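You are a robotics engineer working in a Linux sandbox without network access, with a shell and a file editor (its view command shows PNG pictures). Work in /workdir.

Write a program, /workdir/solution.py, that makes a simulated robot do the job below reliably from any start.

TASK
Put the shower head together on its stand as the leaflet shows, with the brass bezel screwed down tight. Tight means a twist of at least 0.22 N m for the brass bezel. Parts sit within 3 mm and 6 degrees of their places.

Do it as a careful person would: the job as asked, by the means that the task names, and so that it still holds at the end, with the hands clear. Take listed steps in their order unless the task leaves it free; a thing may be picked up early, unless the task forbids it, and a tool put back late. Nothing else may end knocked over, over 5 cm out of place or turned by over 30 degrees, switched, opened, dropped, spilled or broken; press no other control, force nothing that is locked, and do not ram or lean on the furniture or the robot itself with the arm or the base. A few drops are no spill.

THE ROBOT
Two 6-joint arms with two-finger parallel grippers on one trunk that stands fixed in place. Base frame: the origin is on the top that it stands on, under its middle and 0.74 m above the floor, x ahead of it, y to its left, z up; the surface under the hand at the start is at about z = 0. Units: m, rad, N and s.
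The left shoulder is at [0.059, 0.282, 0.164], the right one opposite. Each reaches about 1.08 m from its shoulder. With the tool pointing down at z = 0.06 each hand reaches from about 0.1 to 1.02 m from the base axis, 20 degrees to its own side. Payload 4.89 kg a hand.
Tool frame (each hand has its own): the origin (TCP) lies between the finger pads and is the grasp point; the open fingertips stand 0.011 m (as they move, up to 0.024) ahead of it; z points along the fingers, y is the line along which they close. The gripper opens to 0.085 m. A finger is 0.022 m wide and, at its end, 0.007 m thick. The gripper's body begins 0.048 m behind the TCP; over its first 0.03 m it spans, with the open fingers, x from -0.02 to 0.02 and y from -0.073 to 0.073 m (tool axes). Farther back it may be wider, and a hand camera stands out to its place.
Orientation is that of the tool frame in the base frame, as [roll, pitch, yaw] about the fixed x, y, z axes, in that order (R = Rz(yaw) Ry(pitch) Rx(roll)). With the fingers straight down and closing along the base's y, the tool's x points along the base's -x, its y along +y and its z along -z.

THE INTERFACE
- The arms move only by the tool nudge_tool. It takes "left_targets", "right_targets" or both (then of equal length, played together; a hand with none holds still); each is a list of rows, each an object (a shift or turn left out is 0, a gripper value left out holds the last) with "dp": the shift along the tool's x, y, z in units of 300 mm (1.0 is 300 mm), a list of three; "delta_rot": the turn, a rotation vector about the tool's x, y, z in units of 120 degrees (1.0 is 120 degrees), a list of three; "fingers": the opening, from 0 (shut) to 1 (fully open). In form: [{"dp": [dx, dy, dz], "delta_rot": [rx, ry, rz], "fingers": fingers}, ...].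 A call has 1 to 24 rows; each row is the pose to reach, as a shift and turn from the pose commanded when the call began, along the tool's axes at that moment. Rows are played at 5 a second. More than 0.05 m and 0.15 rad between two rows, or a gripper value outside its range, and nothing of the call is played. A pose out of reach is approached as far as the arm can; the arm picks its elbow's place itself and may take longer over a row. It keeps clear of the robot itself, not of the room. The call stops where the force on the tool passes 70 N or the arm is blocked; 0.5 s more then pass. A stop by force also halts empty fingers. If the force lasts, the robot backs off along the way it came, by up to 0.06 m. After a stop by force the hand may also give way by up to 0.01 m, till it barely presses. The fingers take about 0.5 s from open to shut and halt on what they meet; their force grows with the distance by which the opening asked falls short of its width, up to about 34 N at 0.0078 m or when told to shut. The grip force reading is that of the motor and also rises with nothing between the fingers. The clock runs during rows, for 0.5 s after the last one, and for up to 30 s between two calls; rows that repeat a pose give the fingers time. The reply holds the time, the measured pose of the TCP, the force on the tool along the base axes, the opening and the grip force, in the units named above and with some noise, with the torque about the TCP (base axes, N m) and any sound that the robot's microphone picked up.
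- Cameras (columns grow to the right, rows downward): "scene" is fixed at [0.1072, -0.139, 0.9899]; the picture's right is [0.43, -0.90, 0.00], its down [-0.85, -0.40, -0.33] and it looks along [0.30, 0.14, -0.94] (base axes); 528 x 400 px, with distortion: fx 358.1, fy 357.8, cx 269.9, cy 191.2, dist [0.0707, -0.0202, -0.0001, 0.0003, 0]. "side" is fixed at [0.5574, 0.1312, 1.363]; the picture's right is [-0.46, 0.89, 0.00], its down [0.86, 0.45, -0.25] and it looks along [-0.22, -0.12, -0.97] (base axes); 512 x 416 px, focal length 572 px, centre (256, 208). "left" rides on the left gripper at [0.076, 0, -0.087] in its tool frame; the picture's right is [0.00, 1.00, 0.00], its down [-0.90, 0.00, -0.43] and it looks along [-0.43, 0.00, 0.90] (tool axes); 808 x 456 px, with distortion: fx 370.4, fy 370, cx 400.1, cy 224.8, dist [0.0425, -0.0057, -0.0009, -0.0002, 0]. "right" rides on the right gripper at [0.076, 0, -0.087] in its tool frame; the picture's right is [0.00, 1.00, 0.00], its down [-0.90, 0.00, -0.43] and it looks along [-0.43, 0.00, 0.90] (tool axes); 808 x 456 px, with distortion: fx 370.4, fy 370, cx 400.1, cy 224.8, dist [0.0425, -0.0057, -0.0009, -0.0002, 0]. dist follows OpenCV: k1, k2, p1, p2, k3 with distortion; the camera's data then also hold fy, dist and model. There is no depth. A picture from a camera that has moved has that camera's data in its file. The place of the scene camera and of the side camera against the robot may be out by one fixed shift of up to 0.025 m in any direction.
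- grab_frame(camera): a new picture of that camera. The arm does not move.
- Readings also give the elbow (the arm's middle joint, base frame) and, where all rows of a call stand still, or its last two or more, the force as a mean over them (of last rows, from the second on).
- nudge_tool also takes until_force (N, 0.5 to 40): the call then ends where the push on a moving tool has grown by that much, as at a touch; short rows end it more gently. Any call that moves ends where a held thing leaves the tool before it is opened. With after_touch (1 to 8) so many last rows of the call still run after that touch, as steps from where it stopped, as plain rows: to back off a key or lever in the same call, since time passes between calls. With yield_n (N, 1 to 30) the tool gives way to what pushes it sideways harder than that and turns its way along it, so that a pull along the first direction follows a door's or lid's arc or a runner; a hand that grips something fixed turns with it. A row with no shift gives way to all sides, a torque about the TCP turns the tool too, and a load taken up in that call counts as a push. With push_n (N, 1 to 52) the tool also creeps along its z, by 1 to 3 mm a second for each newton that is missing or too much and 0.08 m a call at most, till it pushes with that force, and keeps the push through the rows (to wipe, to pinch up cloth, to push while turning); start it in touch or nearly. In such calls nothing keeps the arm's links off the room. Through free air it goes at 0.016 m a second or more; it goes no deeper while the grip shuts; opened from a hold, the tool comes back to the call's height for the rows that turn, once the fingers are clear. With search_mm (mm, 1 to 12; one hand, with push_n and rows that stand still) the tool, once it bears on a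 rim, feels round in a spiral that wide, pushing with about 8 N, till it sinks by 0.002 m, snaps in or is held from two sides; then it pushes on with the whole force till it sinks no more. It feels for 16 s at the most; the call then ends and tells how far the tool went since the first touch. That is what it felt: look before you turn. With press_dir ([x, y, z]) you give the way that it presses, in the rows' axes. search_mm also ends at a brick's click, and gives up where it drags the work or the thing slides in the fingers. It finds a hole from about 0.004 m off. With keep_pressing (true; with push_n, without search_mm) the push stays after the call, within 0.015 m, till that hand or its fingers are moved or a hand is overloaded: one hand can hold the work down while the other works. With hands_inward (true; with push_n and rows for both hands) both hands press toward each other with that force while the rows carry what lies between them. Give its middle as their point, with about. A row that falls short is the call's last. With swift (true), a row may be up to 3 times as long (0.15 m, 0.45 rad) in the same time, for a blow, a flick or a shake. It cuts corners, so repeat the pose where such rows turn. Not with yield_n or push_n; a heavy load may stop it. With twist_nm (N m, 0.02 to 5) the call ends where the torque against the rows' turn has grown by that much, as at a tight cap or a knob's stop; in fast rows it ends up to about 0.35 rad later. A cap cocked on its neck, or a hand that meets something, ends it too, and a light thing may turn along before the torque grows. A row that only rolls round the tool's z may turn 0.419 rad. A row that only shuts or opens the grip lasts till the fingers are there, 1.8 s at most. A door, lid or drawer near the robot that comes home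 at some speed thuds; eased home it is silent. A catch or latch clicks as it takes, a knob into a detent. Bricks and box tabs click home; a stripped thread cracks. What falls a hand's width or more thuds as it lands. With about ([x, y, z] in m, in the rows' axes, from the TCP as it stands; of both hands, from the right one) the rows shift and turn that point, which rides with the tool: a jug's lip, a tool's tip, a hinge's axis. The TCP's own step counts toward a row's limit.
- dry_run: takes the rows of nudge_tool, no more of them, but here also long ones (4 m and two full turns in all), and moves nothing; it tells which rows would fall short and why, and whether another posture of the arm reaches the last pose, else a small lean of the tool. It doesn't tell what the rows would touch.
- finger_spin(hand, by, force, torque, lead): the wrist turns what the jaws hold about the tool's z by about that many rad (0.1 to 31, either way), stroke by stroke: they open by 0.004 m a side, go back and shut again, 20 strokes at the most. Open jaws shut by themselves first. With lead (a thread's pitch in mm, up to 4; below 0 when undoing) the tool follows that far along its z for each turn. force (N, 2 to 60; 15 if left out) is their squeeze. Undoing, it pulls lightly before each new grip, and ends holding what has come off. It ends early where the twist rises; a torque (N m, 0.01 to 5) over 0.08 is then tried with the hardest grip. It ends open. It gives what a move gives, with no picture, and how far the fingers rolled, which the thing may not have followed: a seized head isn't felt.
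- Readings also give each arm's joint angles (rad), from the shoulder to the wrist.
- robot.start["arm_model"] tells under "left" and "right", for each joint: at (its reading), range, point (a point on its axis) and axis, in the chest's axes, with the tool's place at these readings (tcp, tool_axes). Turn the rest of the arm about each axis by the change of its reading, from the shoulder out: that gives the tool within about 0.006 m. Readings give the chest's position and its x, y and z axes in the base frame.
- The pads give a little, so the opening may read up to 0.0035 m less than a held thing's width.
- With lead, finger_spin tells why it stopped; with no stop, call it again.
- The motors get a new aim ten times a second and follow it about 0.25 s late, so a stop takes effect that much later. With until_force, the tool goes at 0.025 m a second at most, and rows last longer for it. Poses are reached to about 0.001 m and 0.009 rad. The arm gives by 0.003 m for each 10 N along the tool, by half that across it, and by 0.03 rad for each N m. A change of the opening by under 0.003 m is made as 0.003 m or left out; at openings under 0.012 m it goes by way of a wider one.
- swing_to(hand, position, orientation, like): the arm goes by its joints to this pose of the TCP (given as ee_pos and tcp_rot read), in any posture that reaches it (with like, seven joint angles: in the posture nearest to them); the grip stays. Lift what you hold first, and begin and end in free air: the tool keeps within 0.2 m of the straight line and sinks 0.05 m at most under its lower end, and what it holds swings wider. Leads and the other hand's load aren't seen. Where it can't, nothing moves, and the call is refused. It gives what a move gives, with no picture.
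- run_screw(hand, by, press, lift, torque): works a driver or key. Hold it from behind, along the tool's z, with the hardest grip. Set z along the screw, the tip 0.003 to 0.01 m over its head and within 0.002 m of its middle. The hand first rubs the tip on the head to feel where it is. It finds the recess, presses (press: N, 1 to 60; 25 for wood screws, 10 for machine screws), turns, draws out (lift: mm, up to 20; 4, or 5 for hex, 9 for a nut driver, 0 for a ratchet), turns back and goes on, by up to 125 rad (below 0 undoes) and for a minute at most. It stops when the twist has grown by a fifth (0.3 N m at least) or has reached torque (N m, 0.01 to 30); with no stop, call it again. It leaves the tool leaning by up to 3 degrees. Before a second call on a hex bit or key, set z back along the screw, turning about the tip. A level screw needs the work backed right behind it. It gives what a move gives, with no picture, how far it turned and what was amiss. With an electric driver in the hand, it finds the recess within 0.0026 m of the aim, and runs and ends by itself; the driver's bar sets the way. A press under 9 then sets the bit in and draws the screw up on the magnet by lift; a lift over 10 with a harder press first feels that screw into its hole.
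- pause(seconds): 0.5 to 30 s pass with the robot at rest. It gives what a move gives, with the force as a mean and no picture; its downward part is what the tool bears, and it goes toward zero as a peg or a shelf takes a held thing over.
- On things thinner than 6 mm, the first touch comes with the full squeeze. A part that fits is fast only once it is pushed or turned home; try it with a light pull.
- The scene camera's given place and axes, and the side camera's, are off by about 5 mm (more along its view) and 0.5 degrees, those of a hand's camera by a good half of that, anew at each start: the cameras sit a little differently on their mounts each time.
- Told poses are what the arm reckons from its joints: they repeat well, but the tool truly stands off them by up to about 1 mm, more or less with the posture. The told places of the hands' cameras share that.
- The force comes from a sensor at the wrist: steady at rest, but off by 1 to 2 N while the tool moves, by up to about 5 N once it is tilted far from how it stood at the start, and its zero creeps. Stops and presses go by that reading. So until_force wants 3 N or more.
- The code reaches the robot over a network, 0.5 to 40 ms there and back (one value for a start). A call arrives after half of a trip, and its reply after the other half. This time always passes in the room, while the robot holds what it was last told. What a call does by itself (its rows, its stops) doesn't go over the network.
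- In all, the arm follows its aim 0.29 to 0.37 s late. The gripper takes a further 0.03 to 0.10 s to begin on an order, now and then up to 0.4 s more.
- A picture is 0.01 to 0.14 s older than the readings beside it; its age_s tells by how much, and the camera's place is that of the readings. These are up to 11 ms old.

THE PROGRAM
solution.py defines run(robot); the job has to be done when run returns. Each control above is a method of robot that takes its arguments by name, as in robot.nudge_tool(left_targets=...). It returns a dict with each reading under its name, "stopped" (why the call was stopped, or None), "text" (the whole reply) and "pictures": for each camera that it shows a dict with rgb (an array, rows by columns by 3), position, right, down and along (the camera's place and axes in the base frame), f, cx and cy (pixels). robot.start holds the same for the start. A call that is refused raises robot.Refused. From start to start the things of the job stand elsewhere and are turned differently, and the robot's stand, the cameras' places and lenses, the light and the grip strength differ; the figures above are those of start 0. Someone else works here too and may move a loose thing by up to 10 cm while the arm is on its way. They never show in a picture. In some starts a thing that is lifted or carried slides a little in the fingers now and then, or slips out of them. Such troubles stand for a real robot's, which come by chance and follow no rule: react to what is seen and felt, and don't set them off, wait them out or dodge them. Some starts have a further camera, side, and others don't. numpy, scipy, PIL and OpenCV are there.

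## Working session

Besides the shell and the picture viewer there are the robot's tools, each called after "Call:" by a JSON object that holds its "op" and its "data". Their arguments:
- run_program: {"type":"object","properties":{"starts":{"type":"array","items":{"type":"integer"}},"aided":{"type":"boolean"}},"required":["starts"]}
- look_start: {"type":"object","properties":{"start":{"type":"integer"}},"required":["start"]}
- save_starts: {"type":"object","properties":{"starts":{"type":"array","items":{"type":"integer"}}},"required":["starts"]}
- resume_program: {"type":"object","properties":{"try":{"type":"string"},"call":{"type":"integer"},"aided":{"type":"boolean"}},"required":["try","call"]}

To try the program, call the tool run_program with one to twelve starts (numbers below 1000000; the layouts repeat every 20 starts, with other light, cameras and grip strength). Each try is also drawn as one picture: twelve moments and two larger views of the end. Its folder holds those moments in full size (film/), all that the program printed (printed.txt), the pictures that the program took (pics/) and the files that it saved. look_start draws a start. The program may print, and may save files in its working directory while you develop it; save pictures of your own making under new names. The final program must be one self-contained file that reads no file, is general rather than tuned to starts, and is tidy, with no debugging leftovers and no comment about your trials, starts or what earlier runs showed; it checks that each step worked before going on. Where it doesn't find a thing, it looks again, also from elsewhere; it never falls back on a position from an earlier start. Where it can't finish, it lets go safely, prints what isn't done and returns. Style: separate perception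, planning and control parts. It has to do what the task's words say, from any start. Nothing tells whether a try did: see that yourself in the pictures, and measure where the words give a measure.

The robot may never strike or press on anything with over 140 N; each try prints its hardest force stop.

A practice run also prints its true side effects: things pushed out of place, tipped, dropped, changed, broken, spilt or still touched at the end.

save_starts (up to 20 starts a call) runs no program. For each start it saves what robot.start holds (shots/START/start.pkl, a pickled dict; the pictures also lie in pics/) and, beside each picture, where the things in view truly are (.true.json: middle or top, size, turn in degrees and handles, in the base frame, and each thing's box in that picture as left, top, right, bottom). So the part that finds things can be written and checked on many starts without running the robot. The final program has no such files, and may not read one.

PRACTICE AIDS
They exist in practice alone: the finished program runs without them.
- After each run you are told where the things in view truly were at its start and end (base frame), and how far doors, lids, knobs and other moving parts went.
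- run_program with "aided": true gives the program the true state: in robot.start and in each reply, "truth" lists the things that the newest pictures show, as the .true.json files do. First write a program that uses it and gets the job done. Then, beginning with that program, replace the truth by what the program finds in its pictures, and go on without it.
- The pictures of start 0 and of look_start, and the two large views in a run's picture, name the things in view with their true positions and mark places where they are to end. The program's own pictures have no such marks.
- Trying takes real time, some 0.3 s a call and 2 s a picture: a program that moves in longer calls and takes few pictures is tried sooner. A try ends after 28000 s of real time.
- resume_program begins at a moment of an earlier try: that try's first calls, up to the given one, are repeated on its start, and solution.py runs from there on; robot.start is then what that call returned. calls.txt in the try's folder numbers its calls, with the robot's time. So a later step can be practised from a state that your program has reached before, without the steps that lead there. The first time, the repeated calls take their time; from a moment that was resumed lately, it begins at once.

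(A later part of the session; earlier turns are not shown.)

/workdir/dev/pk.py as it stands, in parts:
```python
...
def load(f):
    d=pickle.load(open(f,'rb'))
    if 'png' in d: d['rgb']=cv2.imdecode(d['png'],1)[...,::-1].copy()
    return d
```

Call:
{"op": "run_program", "data": {"starts": [307,308,309,310,311,312,313,314,315,316], "aided": false}}

```text
start 307: the program ran to its end; ended at 438 s after 307 calls; force stops 0; side effects: none; picture: runs/089_start307/film.png
truly, at the start (base frame, m): filter screen middle [0.226, 0.061, 0.019], turned -77.0 degrees; swirl insert middle [0.494, 0.018, 0.018], turned 27.0 degrees; nozzle plate middle [0.346, 0.148, 0.018], turned 150.0 degrees; sealing ring middle [0.315, -0.19, 0.021], turned -90.0 degrees; brass bezel middle [0.467, -0.127, 0.018], turned -97.0 degrees; shower head leaflet middle [0.65, -0.093, 0.133], turned -91.0 degrees; shower head board middle [0.37, 0.015, 0.011], turned -90.0 degrees; shower head shell middle [0.335, 0.015, 0.062], turned -90.0 degrees
truly, at the end (base frame, m): filter screen middle [0.335, 0.015, 0.105], turned -77.0 degrees; swirl insert middle [0.335, 0.015, 0.108], turned 30.0 degrees; nozzle plate middle [0.335, 0.015, 0.118], turned 148.0 degrees; sealing ring middle [0.336, 0.015, 0.104], turned -93.0 degrees; brass bezel middle [0.335, 0.015, 0.113], turned -105.0 degrees
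The filter screen is in its place.
swirl insert: the fingers do not hold it
The swirl insert is in its place.
The nozzle plate is in its place.
The sealing ring is in its place.
The bezel took a twist of 0.71 N m.
The brass bezel is in its place.

start 308: the program ran to its end; ended at 391 s after 283 calls; force stops 0; side effects: none; picture: runs/089_start308/film.png
truly, at the start (base frame, m): filter screen middle [0.252, -0.149, 0.019], turned 33.0 degrees; swirl insert middle [0.453, -0.065, 0.018], turned 154.0 degrees; nozzle plate middle [0.485, 0.035, 0.018], turned -178.0 degrees; sealing ring middle [0.315, -0.24, 0.021], turned -90.0 degrees; brass bezel middle [0.444, -0.227, 0.018], turned 14.0 degrees; shower head leaflet middle [0.636, 0.001, 0.133], turned -90.0 degrees; shower head shell middle [0.335, -0.035, 0.062], turned -90.0 degrees; shower head board middle [0.37, -0.035, 0.011], turned -90.0 degrees
truly, at the end (base frame, m): filter screen middle [0.335, -0.034, 0.105], turned 34.0 degrees; swirl insert middle [0.336, -0.034, 0.108], turned 154.0 degrees; nozzle plate middle [0.336, -0.034, 0.118], turned -172.0 degrees; sealing ring middle [0.335, -0.035, 0.104], turned -90.0 degrees; brass bezel middle [0.335, -0.035, 0.113], turned 5.0 degrees
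The filter screen is in its place.
The swirl insert is in its place.
nozzle plate: the left hand did not get through: stopped in row 4 (left hand): the held thing left the tool; the commanded pose is now the measured one
The nozzle plate is in its place.
The sealing ring is in its place.
The bezel took a twist of 0.97 N m.
The brass bezel is in its place.

start 309: the program ran to its end; ended at 328 s after 245 calls; force stops 0; side effects: none; picture: runs/089_start309/film.png
truly, at the start (base frame, m): filter screen middle [0.242, 0.027, 0.019], turned -16.0 degrees; swirl insert middle [0.452, -0.047, 0.018], turned 53.0 degrees; nozzle plate middle [0.471, -0.243, 0.018], turned -137.0 degrees; sealing ring middle [0.315, -0.29, 0.021], turned -90.0 degrees; brass bezel middle [0.35, -0.21, 0.018], turned 179.0 degrees; shower head leaflet middle [0.661, -0.006, 0.133], turned -87.0 degrees; shower head shell middle [0.335, -0.085, 0.062], turned -90.0 degrees; shower head board middle [0.37, -0.085, 0.011], turned -90.0 degrees
truly, at the end (base frame, m): filter screen middle [0.335, -0.085, 0.105], turned -16.0 degrees; swirl insert middle [0.335, -0.085, 0.108], turned 53.0 degrees; nozzle plate middle [0.335, -0.085, 0.118], turned -135.0 degrees; sealing ring middle [0.336, -0.086, 0.104], turned -94.0 degrees; brass bezel middle [0.335, -0.085, 0.113], turned 172.0 degrees
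The filter screen is in its place.
The swirl insert is in its place.
The nozzle plate is in its place.
The sealing ring is in its place.
The bezel took a twist of 0.89 N m.
The brass bezel is in its place.

start 310: the program ran to its end; ended at 378 s after 258 calls; force stops 0; side effects: none; picture: runs/089_start310/film.png
truly, at the start (base frame, m): filter screen middle [0.259, 0.234, 0.019], turned 100.0 degrees; swirl insert middle [0.392, -0.136, 0.018], turned -96.0 degrees; nozzle plate middle [0.405, 0.208, 0.018], turned -64.0 degrees; sealing ring middle [0.265, -0.14, 0.021], turned -90.0 degrees; brass bezel middle [0.448, 0.021, 0.018], turned -14.0 degrees; shower head leaflet middle [0.604, 0.082, 0.133], turned -90.0 degrees
truly, at the end (base frame, m): filter screen middle [0.285, 0.065, 0.105], turned 101.0 degrees; swirl insert middle [0.285, 0.065, 0.108], turned -96.0 degrees; nozzle plate middle [0.285, 0.065, 0.118], turned -58.0 degrees; sealing ring middle [0.285, 0.066, 0.104], turned -92.0 degrees; brass bezel middle [0.285, 0.065, 0.113], turned -18.0 degrees
The filter screen is in its place.
The swirl insert is in its place.
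The nozzle plate is in its place.
The sealing ring is in its place.
brass bezel: the right hand did not get through: stopped in row 4 (right hand): the held thing left the tool; the commanded pose is now the measured one
The bezel took a twist of 0.74 N m.
The brass bezel is in its place.

start 311: the program ran to its end; ended at 431 s after 298 calls; force stops 0; side effects: none; picture: runs/089_start311/film.png
truly, at the start (base frame, m): filter screen middle [0.121, -0.03, 0.019], turned 146.0 degrees; swirl insert middle [0.356, -0.22, 0.018], turned 18.0 degrees; nozzle plate middle [0.289, 0.121, 0.018], turned -168.0 degrees; sealing ring middle [0.215, -0.29, 0.021], turned -90.0 degrees; brass bezel middle [0.34, -0.3, 0.018], turned -90.0 degrees; shower head leaflet middle [0.553, -0.064, 0.133], turned -85.0 degrees; shower head board middle [0.27, -0.085, 0.011], turned -90.0 degrees; shower head shell middle [0.235, -0.085, 0.062], turned -90.0 degrees
truly, at the end (base frame, m): filter screen middle [0.235, -0.085, 0.105], turned 146.0 degrees; swirl insert middle [0.235, -0.084, 0.108], turned 17.0 degrees; nozzle plate middle [0.235, -0.084, 0.118], turned -168.0 degrees; sealing ring middle [0.235, -0.084, 0.104], turned -90.0 degrees; brass bezel middle [0.235, -0.085, 0.113], turned -99.0 degrees
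The filter screen is in its place.
The swirl insert is in its place.
The nozzle plate is in its place.
The sealing ring is in its place.
The bezel took a twist of 0.65 N m.
The brass bezel is in its place.

start 312: the program ran to its end; ended at 539 s after 389 calls; force stops 0; side effects: none; picture: runs/089_start312/film.png
truly, at the start (base frame, m): filter screen middle [0.189, 0.088, 0.019], turned 78.0 degrees; swirl insert middle [0.379, 0.022, 0.018], turned 63.0 degrees; nozzle plate middle [0.38, -0.119, 0.018], turned 29.0 degrees; sealing ring middle [0.215, -0.29, 0.021], turned -90.0 degrees; brass bezel middle [0.225, -0.21, 0.018], turned -74.0 degrees; shower head leaflet middle [0.554, -0.05, 0.133], turned -85.0 degrees; shower head shell middle [0.235, -0.085, 0.062], turned -90.0 degrees; shower head board middle [0.27, -0.085, 0.011], turned -90.0 degrees
truly, at the end (base frame, m): filter screen middle [0.235, -0.085, 0.105], turned 76.0 degrees; swirl insert middle [0.235, -0.084, 0.108], turned 69.0 degrees; nozzle plate middle [0.235, -0.085, 0.118], turned 34.0 degrees; sealing ring middle [0.235, -0.085, 0.104], turned -104.0 degrees; brass bezel middle [0.235, -0.085, 0.113], turned -82.0 degrees
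The filter screen is in its place.
swirl insert: it is no longer where it was seen
The swirl insert is in its place.
nozzle plate: the right hand did not get through: stopped in row 5 (right hand): the held thing left the tool; the commanded pose is now the measured one
The nozzle plate is in its place.
sealing ring: the right hand did not get through: stopped in row 3 (right hand): the held thing left the tool; the commanded pose is now the measured one
The sealing ring is in its place.
The bezel took a twist of 0.76 N m.
The brass bezel is in its place.

start 313: the program ran to its end; ended at 444 s after 301 calls; force stops 0; side effects: none; picture: runs/089_start313/film.png
truly, at the start (base frame, m): filter screen middle [0.158, 0.046, 0.019], turned -179.0 degrees; swirl insert middle [0.402, -0.205, 0.018], turned -76.0 degrees; nozzle plate middle [0.356, -0.081, 0.018], turned 27.0 degrees; sealing ring middle [0.215, -0.29, 0.021], turned -90.0 degrees; brass bezel middle [0.31, -0.298, 0.018], turned -19.0 degrees; shower head leaflet middle [0.557, -0.188, 0.133], turned -85.0 degrees; shower head board middle [0.27, -0.085, 0.011], turned -90.0 degrees; shower head shell middle [0.235, -0.085, 0.062], turned -90.0 degrees
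truly, at the end (base frame, m): filter screen middle [0.235, -0.084, 0.105], turned -177.0 degrees; swirl insert middle [0.235, -0.085, 0.108], turned -76.0 degrees; nozzle plate middle [0.235, -0.085, 0.118], turned 27.0 degrees; sealing ring middle [0.234, -0.086, 0.104], turned -90.0 degrees; brass bezel middle [0.235, -0.085, 0.113], turned -25.0 degrees
filter screen: it is no longer where it was seen
The filter screen is in its place.
The swirl insert is in its place.
The nozzle plate is in its place.
The sealing ring is in its place.
The bezel took a twist of 0.80 N m.
The brass bezel is in its place.

start 314: the program ran to its end; ended at 367 s after 255 calls; force stops 0; side effects: none; picture: runs/089_start314/film.png
truly, at the start (base frame, m): filter screen middle [0.294, 0.207, 0.019], turned -3.0 degrees; swirl insert middle [0.481, 0.095, 0.018], turned 138.0 degrees; nozzle plate middle [0.473, 0.284, 0.018], turned -63.0 degrees; sealing ring middle [0.315, -0.14, 0.021], turned -90.0 degrees; brass bezel middle [0.404, -0.138, 0.018], turned 132.0 degrees; shower head leaflet middle [0.672, 0.152, 0.133], turned -91.0 degrees; shower head shell middle [0.335, 0.065, 0.062], turned -90.0 degrees; shower head board middle [0.37, 0.065, 0.011], turned -90.0 degrees
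truly, at the end (base frame, m): filter screen middle [0.335, 0.065, 0.105], turned -3.0 degrees; swirl insert middle [0.335, 0.065, 0.108], turned 137.0 degrees; nozzle plate middle [0.335, 0.065, 0.118], turned -59.0 degrees; sealing ring middle [0.335, 0.065, 0.104], turned -101.0 degrees; brass bezel middle [0.335, 0.065, 0.113], turned 124.0 degrees
The filter screen is in its place.
The swirl insert is in its place.
nozzle plate: it is no longer where it was seen
The nozzle plate is in its place.
The sealing ring is in its place.
The bezel took a twist of 0.81 N m.
The brass bezel is in its place.

start 315: the program ran to its end; ended at 339 s after 247 calls; force stops 0; side effects: none; picture: runs/089_start315/film.png
truly, at the start (base frame, m): filter screen middle [0.263, 0.18, 0.019], turned -141.0 degrees; swirl insert middle [0.445, 0.189, 0.018], turned 3.0 degrees; nozzle plate middle [0.407, -0.019, 0.018], turned 156.0 degrees; sealing ring middle [0.265, -0.14, 0.021], turned -90.0 degrees; brass bezel middle [0.426, -0.139, 0.018], turned 79.0 degrees; shower head leaflet middle [0.603, 0.037, 0.133], turned -86.0 degrees; shower head shell middle [0.285, 0.065, 0.062], turned -90.0 degrees; shower head board middle [0.32, 0.065, 0.011], turned -90.0 degrees
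truly, at the end (base frame, m): filter screen middle [0.285, 0.065, 0.105], turned -140.0 degrees; swirl insert middle [0.285, 0.065, 0.108], turned 14.0 degrees; nozzle plate middle [0.285, 0.065, 0.118], turned 158.0 degrees; sealing ring middle [0.286, 0.065, 0.104], turned -91.0 degrees; brass bezel middle [0.285, 0.065, 0.113], turned 72.0 degrees
The filter screen is in its place.
The swirl insert is in its place.
The nozzle plate is in its place.
The sealing ring is in its place.
The bezel took a twist of 0.83 N m.
The brass bezel is in its place.

start 316: the program ran to its end; ended at 462 s after 316 calls; force stops 0; side effects: none; picture: runs/089_start316/film.png
truly, at the start (base frame, m): filter screen middle [0.395, 0.246, 0.019], turned -73.0 degrees; swirl insert middle [0.446, 0.099, 0.018], turned -73.0 degrees; nozzle plate middle [0.338, 0.135, 0.018], turned -11.0 degrees; sealing ring middle [0.315, -0.19, 0.021], turned -90.0 degrees; brass bezel middle [0.492, -0.028, 0.018], turned -48.0 degrees; shower head leaflet middle [0.674, 0.079, 0.133], turned -91.0 degrees; shower head shell middle [0.335, 0.015, 0.062], turned -90.0 degrees; shower head board middle [0.37, 0.015, 0.011], turned -90.0 degrees
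truly, at the end (base frame, m): filter screen middle [0.335, 0.014, 0.105], turned -73.0 degrees; swirl insert middle [0.335, 0.015, 0.108], turned -74.0 degrees; nozzle plate middle [0.334, 0.015, 0.118], turned -11.0 degrees; sealing ring middle [0.335, 0.015, 0.104], turned -80.0 degrees; brass bezel middle [0.335, 0.015, 0.113], turned -53.0 degrees
The filter screen is in its place.
The swirl insert is in its place.
The nozzle plate is in its place.
The sealing ring is in its place.
brass bezel: no hand can get at it
The bezel took a twist of 1.13 N m.
The brass bezel is in its place.
```

Call:
{"op": "run_program", "data": {"starts": [317,318,319,320,321,322,323,324,325,326], "aided": false}}

```text
start 317: the program ran to its end; ended at 373 s after 254 calls; force stops 0; side effects: none; picture: runs/090_start317/film.png
truly, at the start (base frame, m): filter screen middle [0.233, 0.171, 0.019], turned 115.0 degrees; swirl insert middle [0.361, 0.111, 0.018], turned 131.0 degrees; nozzle plate middle [0.485, 0.072, 0.018], turned 178.0 degrees; sealing ring middle [0.315, -0.24, 0.021], turned -90.0 degrees; brass bezel middle [0.495, -0.069, 0.018], turned 176.0 degrees; shower head leaflet middle [0.656, -0.072, 0.133], turned -94.0 degrees; shower head shell middle [0.335, -0.035, 0.062], turned -90.0 degrees; shower head board middle [0.37, -0.035, 0.011], turned -90.0 degrees
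truly, at the end (base frame, m): filter screen middle [0.335, -0.035, 0.105], turned 109.0 degrees; swirl insert middle [0.335, -0.035, 0.108], turned 132.0 degrees; nozzle plate middle [0.335, -0.035, 0.118], turned 178.0 degrees; sealing ring middle [0.335, -0.036, 0.104], turned -90.0 degrees; brass bezel middle [0.335, -0.035, 0.113], turned 169.0 degrees
The filter screen is in its place.
The swirl insert is in its place.
The nozzle plate is in its place.
The sealing ring is in its place.
brass bezel: the right hand did not get through: stopped in row 5 (right hand): the held thing left the tool; the commanded pose is now the measured one
The bezel took a twist of 0.75 N m.
The brass bezel is in its place.

start 318: the program ran to its end; ended at 346 s after 246 calls; force stops 0; side effects: none; picture: runs/090_start318/film.png
truly, at the start (base frame, m): filter screen middle [0.306, 0.357, 0.015], turned -168.0 degrees; swirl insert middle [0.506, -0.098, 0.018], turned 59.0 degrees; nozzle plate middle [0.474, 0.164, 0.018], turned 69.0 degrees; sealing ring middle [0.315, -0.14, 0.021], turned -90.0 degrees; brass bezel middle [0.493, 0.006, 0.018], turned 74.0 degrees; shower head leaflet middle [0.669, 0.088, 0.133], turned -88.0 degrees; shower head shell middle [0.335, 0.065, 0.062], turned -90.0 degrees; shower head board middle [0.37, 0.065, 0.011], turned -90.0 degrees
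truly, at the end (base frame, m): filter screen middle [0.336, 0.065, 0.105], turned -167.0 degrees; swirl insert middle [0.335, 0.065, 0.108], turned 60.0 degrees; nozzle plate middle [0.335, 0.065, 0.118], turned 69.0 degrees; sealing ring middle [0.335, 0.065, 0.104], turned -91.0 degrees; brass bezel middle [0.335, 0.065, 0.113], turned 68.0 degrees
The filter screen is in its place.
The swirl insert is in its place.
The nozzle plate is in its place.
The sealing ring is in its place.
The bezel took a twist of 0.86 N m.
The brass bezel is in its place.

start 319: the program ran to its end; ended at 436 s after 288 calls; force stops 0; side effects: none; picture: runs/090_start319/film.png
truly, at the start (base frame, m): filter screen middle [0.281, 0.192, 0.019], turned -38.0 degrees; swirl insert middle [0.315, 0.103, 0.018], turned -142.0 degrees; nozzle plate middle [0.407, -0.034, 0.018], turned -105.0 degrees; sealing ring middle [0.265, -0.24, 0.021], turned -90.0 degrees; brass bezel middle [0.392, -0.179, 0.018], turned -164.0 degrees; shower head leaflet middle [0.609, -0.125, 0.133], turned -89.0 degrees; shower head board middle [0.32, -0.035, 0.011], turned -90.0 degrees; shower head shell middle [0.285, -0.035, 0.062], turned -90.0 degrees
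truly, at the end (base frame, m): filter screen middle [0.285, -0.035, 0.105], turned -39.0 degrees; swirl insert middle [0.285, -0.035, 0.108], turned -142.0 degrees; nozzle plate middle [0.286, -0.035, 0.118], turned -104.0 degrees; sealing ring middle [0.285, -0.036, 0.104], turned -89.0 degrees; brass bezel middle [0.285, -0.035, 0.113], turned -169.0 degrees
The filter screen is in its place.
The swirl insert is in its place.
The nozzle plate is in its place.
The sealing ring is in its place.
The bezel took a twist of 0.70 N m.
The brass bezel is in its place.

start 320: the program ran to its end; ended at 425 s after 281 calls; force stops 0; side effects: none; picture: runs/090_start320/film.png
truly, at the start (base frame, m): filter screen middle [0.386, 0.235, 0.019], turned 125.0 degrees; swirl insert middle [0.469, 0.013, 0.018], turned -111.0 degrees; nozzle plate middle [0.386, 0.151, 0.018], turned 136.0 degrees; sealing ring middle [0.315, -0.24, 0.021], turned -90.0 degrees; brass bezel middle [0.459, -0.13, 0.018], turned -89.0 degrees; shower head leaflet middle [0.657, -0.076, 0.133], turned -95.0 degrees; shower head shell middle [0.335, -0.035, 0.062], turned -90.0 degrees; shower head board middle [0.37, -0.035, 0.011], turned -90.0 degrees
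truly, at the end (base frame, m): filter screen middle [0.335, -0.035, 0.105], turned 125.0 degrees; swirl insert middle [0.335, -0.035, 0.108], turned -110.0 degrees; nozzle plate middle [0.334, -0.035, 0.118], turned 136.0 degrees; sealing ring middle [0.335, -0.036, 0.104], turned -86.0 degrees; brass bezel middle [0.335, -0.035, 0.113], turned -97.0 degrees
The filter screen is in its place.
The swirl insert is in its place.
The nozzle plate is in its place.
The sealing ring is in its place.
The bezel took a twist of 1.03 N m.
The brass bezel is in its place.

start 321: the program ran to its end; ended at 433 s after 301 calls; force stops 0; side effects: none; picture: runs/090_start321/film.png
truly, at the start (base frame, m): filter screen middle [0.222, 0.153, 0.019], turned 153.0 degrees; swirl insert middle [0.474, -0.098, 0.018], turned 103.0 degrees; nozzle plate middle [0.499, 0.096, 0.018], turned -142.0 degrees; sealing ring middle [0.315, -0.19, 0.021], turned -90.0 degrees; brass bezel middle [0.483, -0.192, 0.018], turned 136.0 degrees; shower head leaflet middle [0.668, 0.014, 0.133], turned -92.0 degrees; shower head shell middle [0.335, 0.015, 0.062], turned -90.0 degrees; shower head board middle [0.37, 0.015, 0.011], turned -90.0 degrees
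truly, at the end (base frame, m): filter screen middle [0.335, 0.016, 0.105], turned 153.0 degrees; swirl insert middle [0.335, 0.015, 0.108], turned 104.0 degrees; nozzle plate middle [0.335, 0.015, 0.118], turned -142.0 degrees; sealing ring middle [0.334, 0.015, 0.104], turned -88.0 degrees; brass bezel middle [0.335, 0.015, 0.113], turned 132.0 degrees
The filter screen is in its place.
The swirl insert is in its place.
The nozzle plate is in its place.
The sealing ring is in its place.
brass bezel: it is no longer where it was seen
The bezel took a twist of 0.81 N m.
The brass bezel is in its place.

start 322: the program ran to its end; ended at 326 s after 234 calls; force stops 0; side effects: none; picture: runs/090_start322/film.png
truly, at the start (base frame, m): filter screen middle [0.273, 0.098, 0.019], turned -88.0 degrees; swirl insert middle [0.376, -0.158, 0.018], turned 45.0 degrees; nozzle plate middle [0.493, -0.002, 0.018], turned 51.0 degrees; sealing ring middle [0.315, -0.24, 0.021], turned -90.0 degrees; brass bezel middle [0.44, -0.25, 0.018], turned -90.0 degrees; shower head leaflet middle [0.657, -0.054, 0.133], turned -87.0 degrees; shower head shell middle [0.335, -0.035, 0.062], turned -90.0 degrees; shower head board middle [0.37, -0.035, 0.011], turned -90.0 degrees
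truly, at the end (base frame, m): filter screen middle [0.335, -0.035, 0.105], turned -87.0 degrees; swirl insert middle [0.335, -0.035, 0.108], turned 45.0 degrees; nozzle plate middle [0.335, -0.035, 0.118], turned 52.0 degrees; sealing ring middle [0.335, -0.036, 0.104], turned -90.0 degrees; brass bezel middle [0.335, -0.035, 0.113], turned -96.0 degrees
The filter screen is in its place.
The swirl insert is in its place.
The nozzle plate is in its place.
The sealing ring is in its place.
The bezel took a twist of 0.48 N m.
The brass bezel is in its place.

start 323: the program ran to its end; ended at 431 s after 288 calls; force stops 0; side effects: none; picture: runs/090_start323/film.png
truly, at the start (base frame, m): filter screen middle [0.177, 0.182, 0.019], turned 45.0 degrees; swirl insert middle [0.436, -0.001, 0.018], turned 161.0 degrees; nozzle plate middle [0.395, 0.173, 0.018], turned -61.0 degrees; sealing ring middle [0.265, -0.19, 0.021], turned -90.0 degrees; brass bezel middle [0.372, -0.132, 0.018], turned 155.0 degrees; shower head leaflet middle [0.621, -0.026, 0.133], turned -89.0 degrees; shower head board middle [0.32, 0.015, 0.011], turned -90.0 degrees; shower head shell middle [0.285, 0.015, 0.062], turned -90.0 degrees
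truly, at the end (base frame, m): nozzle plate middle [0.285, 0.015, 0.118], turned -57.0 degrees; sealing ring middle [0.285, 0.014, 0.104], turned -90.0 degrees; brass bezel middle [0.285, 0.015, 0.113], turned 147.0 degrees
The filter screen is in its place.
The swirl insert is in its place.
The nozzle plate is in its place.
The sealing ring is in its place.
The bezel took a twist of 0.88 N m.
The brass bezel is in its place.

start 324: the program ran to its end; ended at 394 s after 254 calls; force stops 0; side effects: none; picture: runs/090_start324/film.png
truly, at the start (base frame, m): filter screen middle [0.268, 0.19, 0.019], turned 76.0 degrees; swirl insert middle [0.496, -0.047, 0.018], turned 43.0 degrees; nozzle plate middle [0.406, 0.207, 0.018], turned -21.0 degrees; sealing ring middle [0.315, -0.19, 0.021], turned -90.0 degrees; brass bezel middle [0.49, -0.159, 0.018], turned 122.0 degrees; shower head leaflet middle [0.657, -0.024, 0.133], turned -91.0 degrees; shower head shell middle [0.335, 0.015, 0.062], turned -90.0 degrees; shower head board middle [0.37, 0.015, 0.011], turned -90.0 degrees
truly, at the end (base frame, m): filter screen middle [0.336, 0.015, 0.105], turned 75.0 degrees; swirl insert middle [0.335, 0.015, 0.108], turned 44.0 degrees; nozzle plate middle [0.335, 0.015, 0.118], turned -22.0 degrees; sealing ring middle [0.335, 0.014, 0.104], turned -90.0 degrees; brass bezel middle [0.335, 0.015, 0.113], turned 116.0 degrees
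filter screen: the fingers do not hold it
The filter screen is in its place.
The swirl insert is in its place.
The nozzle plate is in its place.
The sealing ring is in its place.
The bezel took a twist of 0.75 N m.
The brass bezel is in its place.

start 325: the program ran to its end; ended at 468 s after 348 calls; force stops 0; side effects: none; picture: runs/090_start325/film.png
truly, at the start (base frame, m): filter screen middle [0.264, 0.188, 0.019], turned -32.0 degrees; swirl insert middle [0.494, 0.076, 0.018], turned -18.0 degrees; nozzle plate middle [0.404, 0.175, 0.018], turned 171.0 degrees; sealing ring middle [0.315, -0.24, 0.021], turned -90.0 degrees; brass bezel middle [0.41, -0.249, 0.018], turned 99.0 degrees; shower head leaflet middle [0.657, -0.046, 0.133], turned -92.0 degrees; shower head shell middle [0.335, -0.035, 0.062], turned -90.0 degrees; shower head board middle [0.37, -0.035, 0.011], turned -90.0 degrees
truly, at the end (base frame, m): filter screen middle [0.335, -0.036, 0.105], turned -37.0 degrees; swirl insert middle [0.335, -0.036, 0.108], turned -17.0 degrees; nozzle plate middle [0.335, -0.035, 0.118], turned 170.0 degrees; sealing ring middle [0.335, -0.036, 0.104], turned -90.0 degrees; brass bezel middle [0.335, -0.035, 0.113], turned 95.0 degrees
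The filter screen is in its place.
swirl insert: the left hand did not get through: stopped in row 3 (left hand): the held thing left the tool; the commanded pose is now the measured one
The swirl insert is in its place.
The nozzle plate is in its place.
The sealing ring is in its place.
The bezel took a twist of 0.57 N m.
The brass bezel is in its place.

start 326: the program ran to its end; ended at 363 s after 251 calls; force stops 0; side effects: none; picture: runs/090_start326/film.png
truly, at the start (base frame, m): filter screen middle [0.234, 0.138, 0.019], turned 143.0 degrees; swirl insert middle [0.509, -0.002, 0.018], turned -170.0 degrees; nozzle plate middle [0.356, 0.202, 0.018], turned -118.0 degrees; sealing ring middle [0.315, -0.19, 0.021], turned -90.0 degrees; brass bezel middle [0.432, -0.152, 0.018], turned 165.0 degrees; shower head leaflet middle [0.666, 0.031, 0.133], turned -90.0 degrees; shower head shell middle [0.335, 0.015, 0.062], turned -90.0 degrees; shower head board middle [0.37, 0.015, 0.011], turned -90.0 degrees
truly, at the end (base frame, m): filter screen middle [0.335, 0.015, 0.105], turned 142.0 degrees; swirl insert middle [0.336, 0.015, 0.108], turned -170.0 degrees; nozzle plate middle [0.335, 0.015, 0.118], turned -119.0 degrees; sealing ring middle [0.335, 0.015, 0.104], turned -96.0 degrees; brass bezel middle [0.335, 0.015, 0.113], turned 148.0 degrees
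The filter screen is in its place.
swirl insert: it is no longer where it was seen
The swirl insert is in its place.
The nozzle plate is in its place.
The sealing ring is in its place.
The bezel took a twist of 0.57 N m.
The brass bezel is in its place.
```

```bash
cd /workdir; python3 - <<'E'
import cv2, numpy as np, glob, json, os
fs=[]
for f in sorted(glob.glob('runs/090_start323/pics/*.json')):
    p=json.load(open(f))['position']
    if abs(p[2]-0.258)<0.006 and np.hypot(p[0]-0.285,p[1]-0.015)<0.09: fs.append(f[:-5]+'.png')
fs=fs[6:][1::2][:7]; ims=[]
for f in fs:
    c=cv2.resize(cv2.imread(f)[120:330,295:505],(300,300),interpolation=cv2.INTER_CUBIC); cv2.putText(c,os.path.basename(f)[:-4],(5,20),0,0.6,(0,255,255),2); ims.append(c)
end=cv2.imread('runs/090_start323/film.png')[600:1000,56:584]; ims.append(cv2.resize(end[:,64:464],(300,300)))
while len(ims)%4: ims.append(np.zeros_like(ims[0]))
cv2.imwrite('/tmp/m323.png',np.vstack([np.hstack(ims[i:i+4]) for i in range(0,len(ims),4)]))
E
cmp solution.py runs/090_start326/solution.py && cmp solution.py runs/089_start307/solution.py && echo "solution.py is the tested file"; cat runs/089*/printed.txt runs/090*/printed.txt | grep -oE 'held thing left|do not hold it|no longer where|no hand can|Stopped' | sort | uniq -c; cat runs/089*/printed.txt runs/090*/printed.txt | grep -oE 'twist of [0-9.]+' | sort | sed -n '1p;$p'
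```

```text
solution.py is the tested file
      2 do not hold it
      6 held thing left
      1 no hand can
      5 no longer where
twist of 0.48
twist of 1.13
```

View /tmp/m323.png

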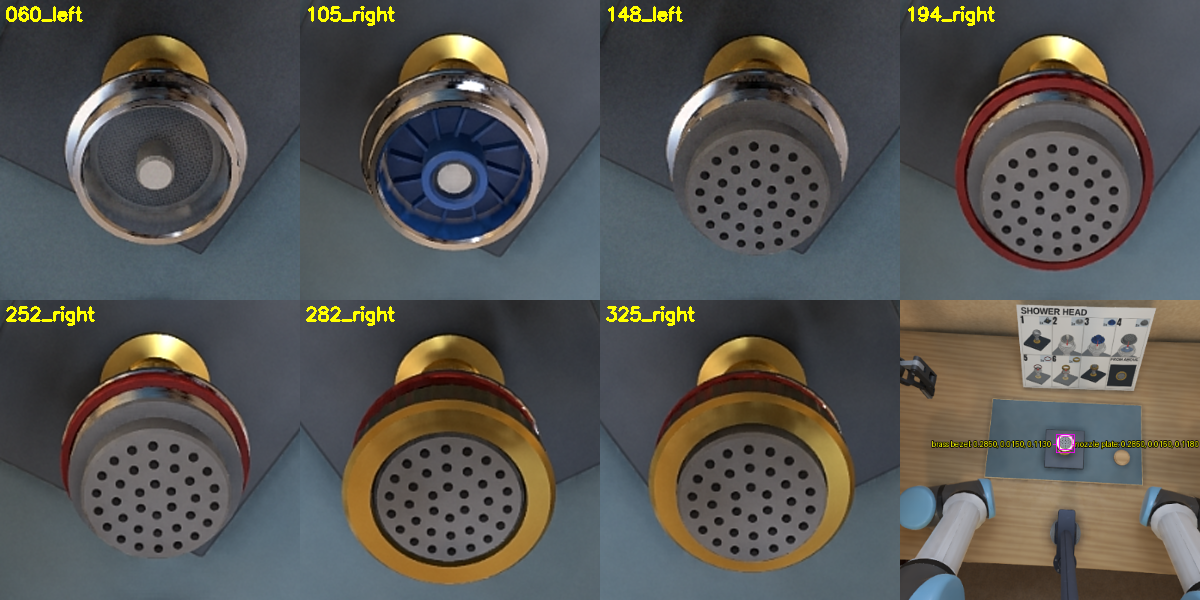

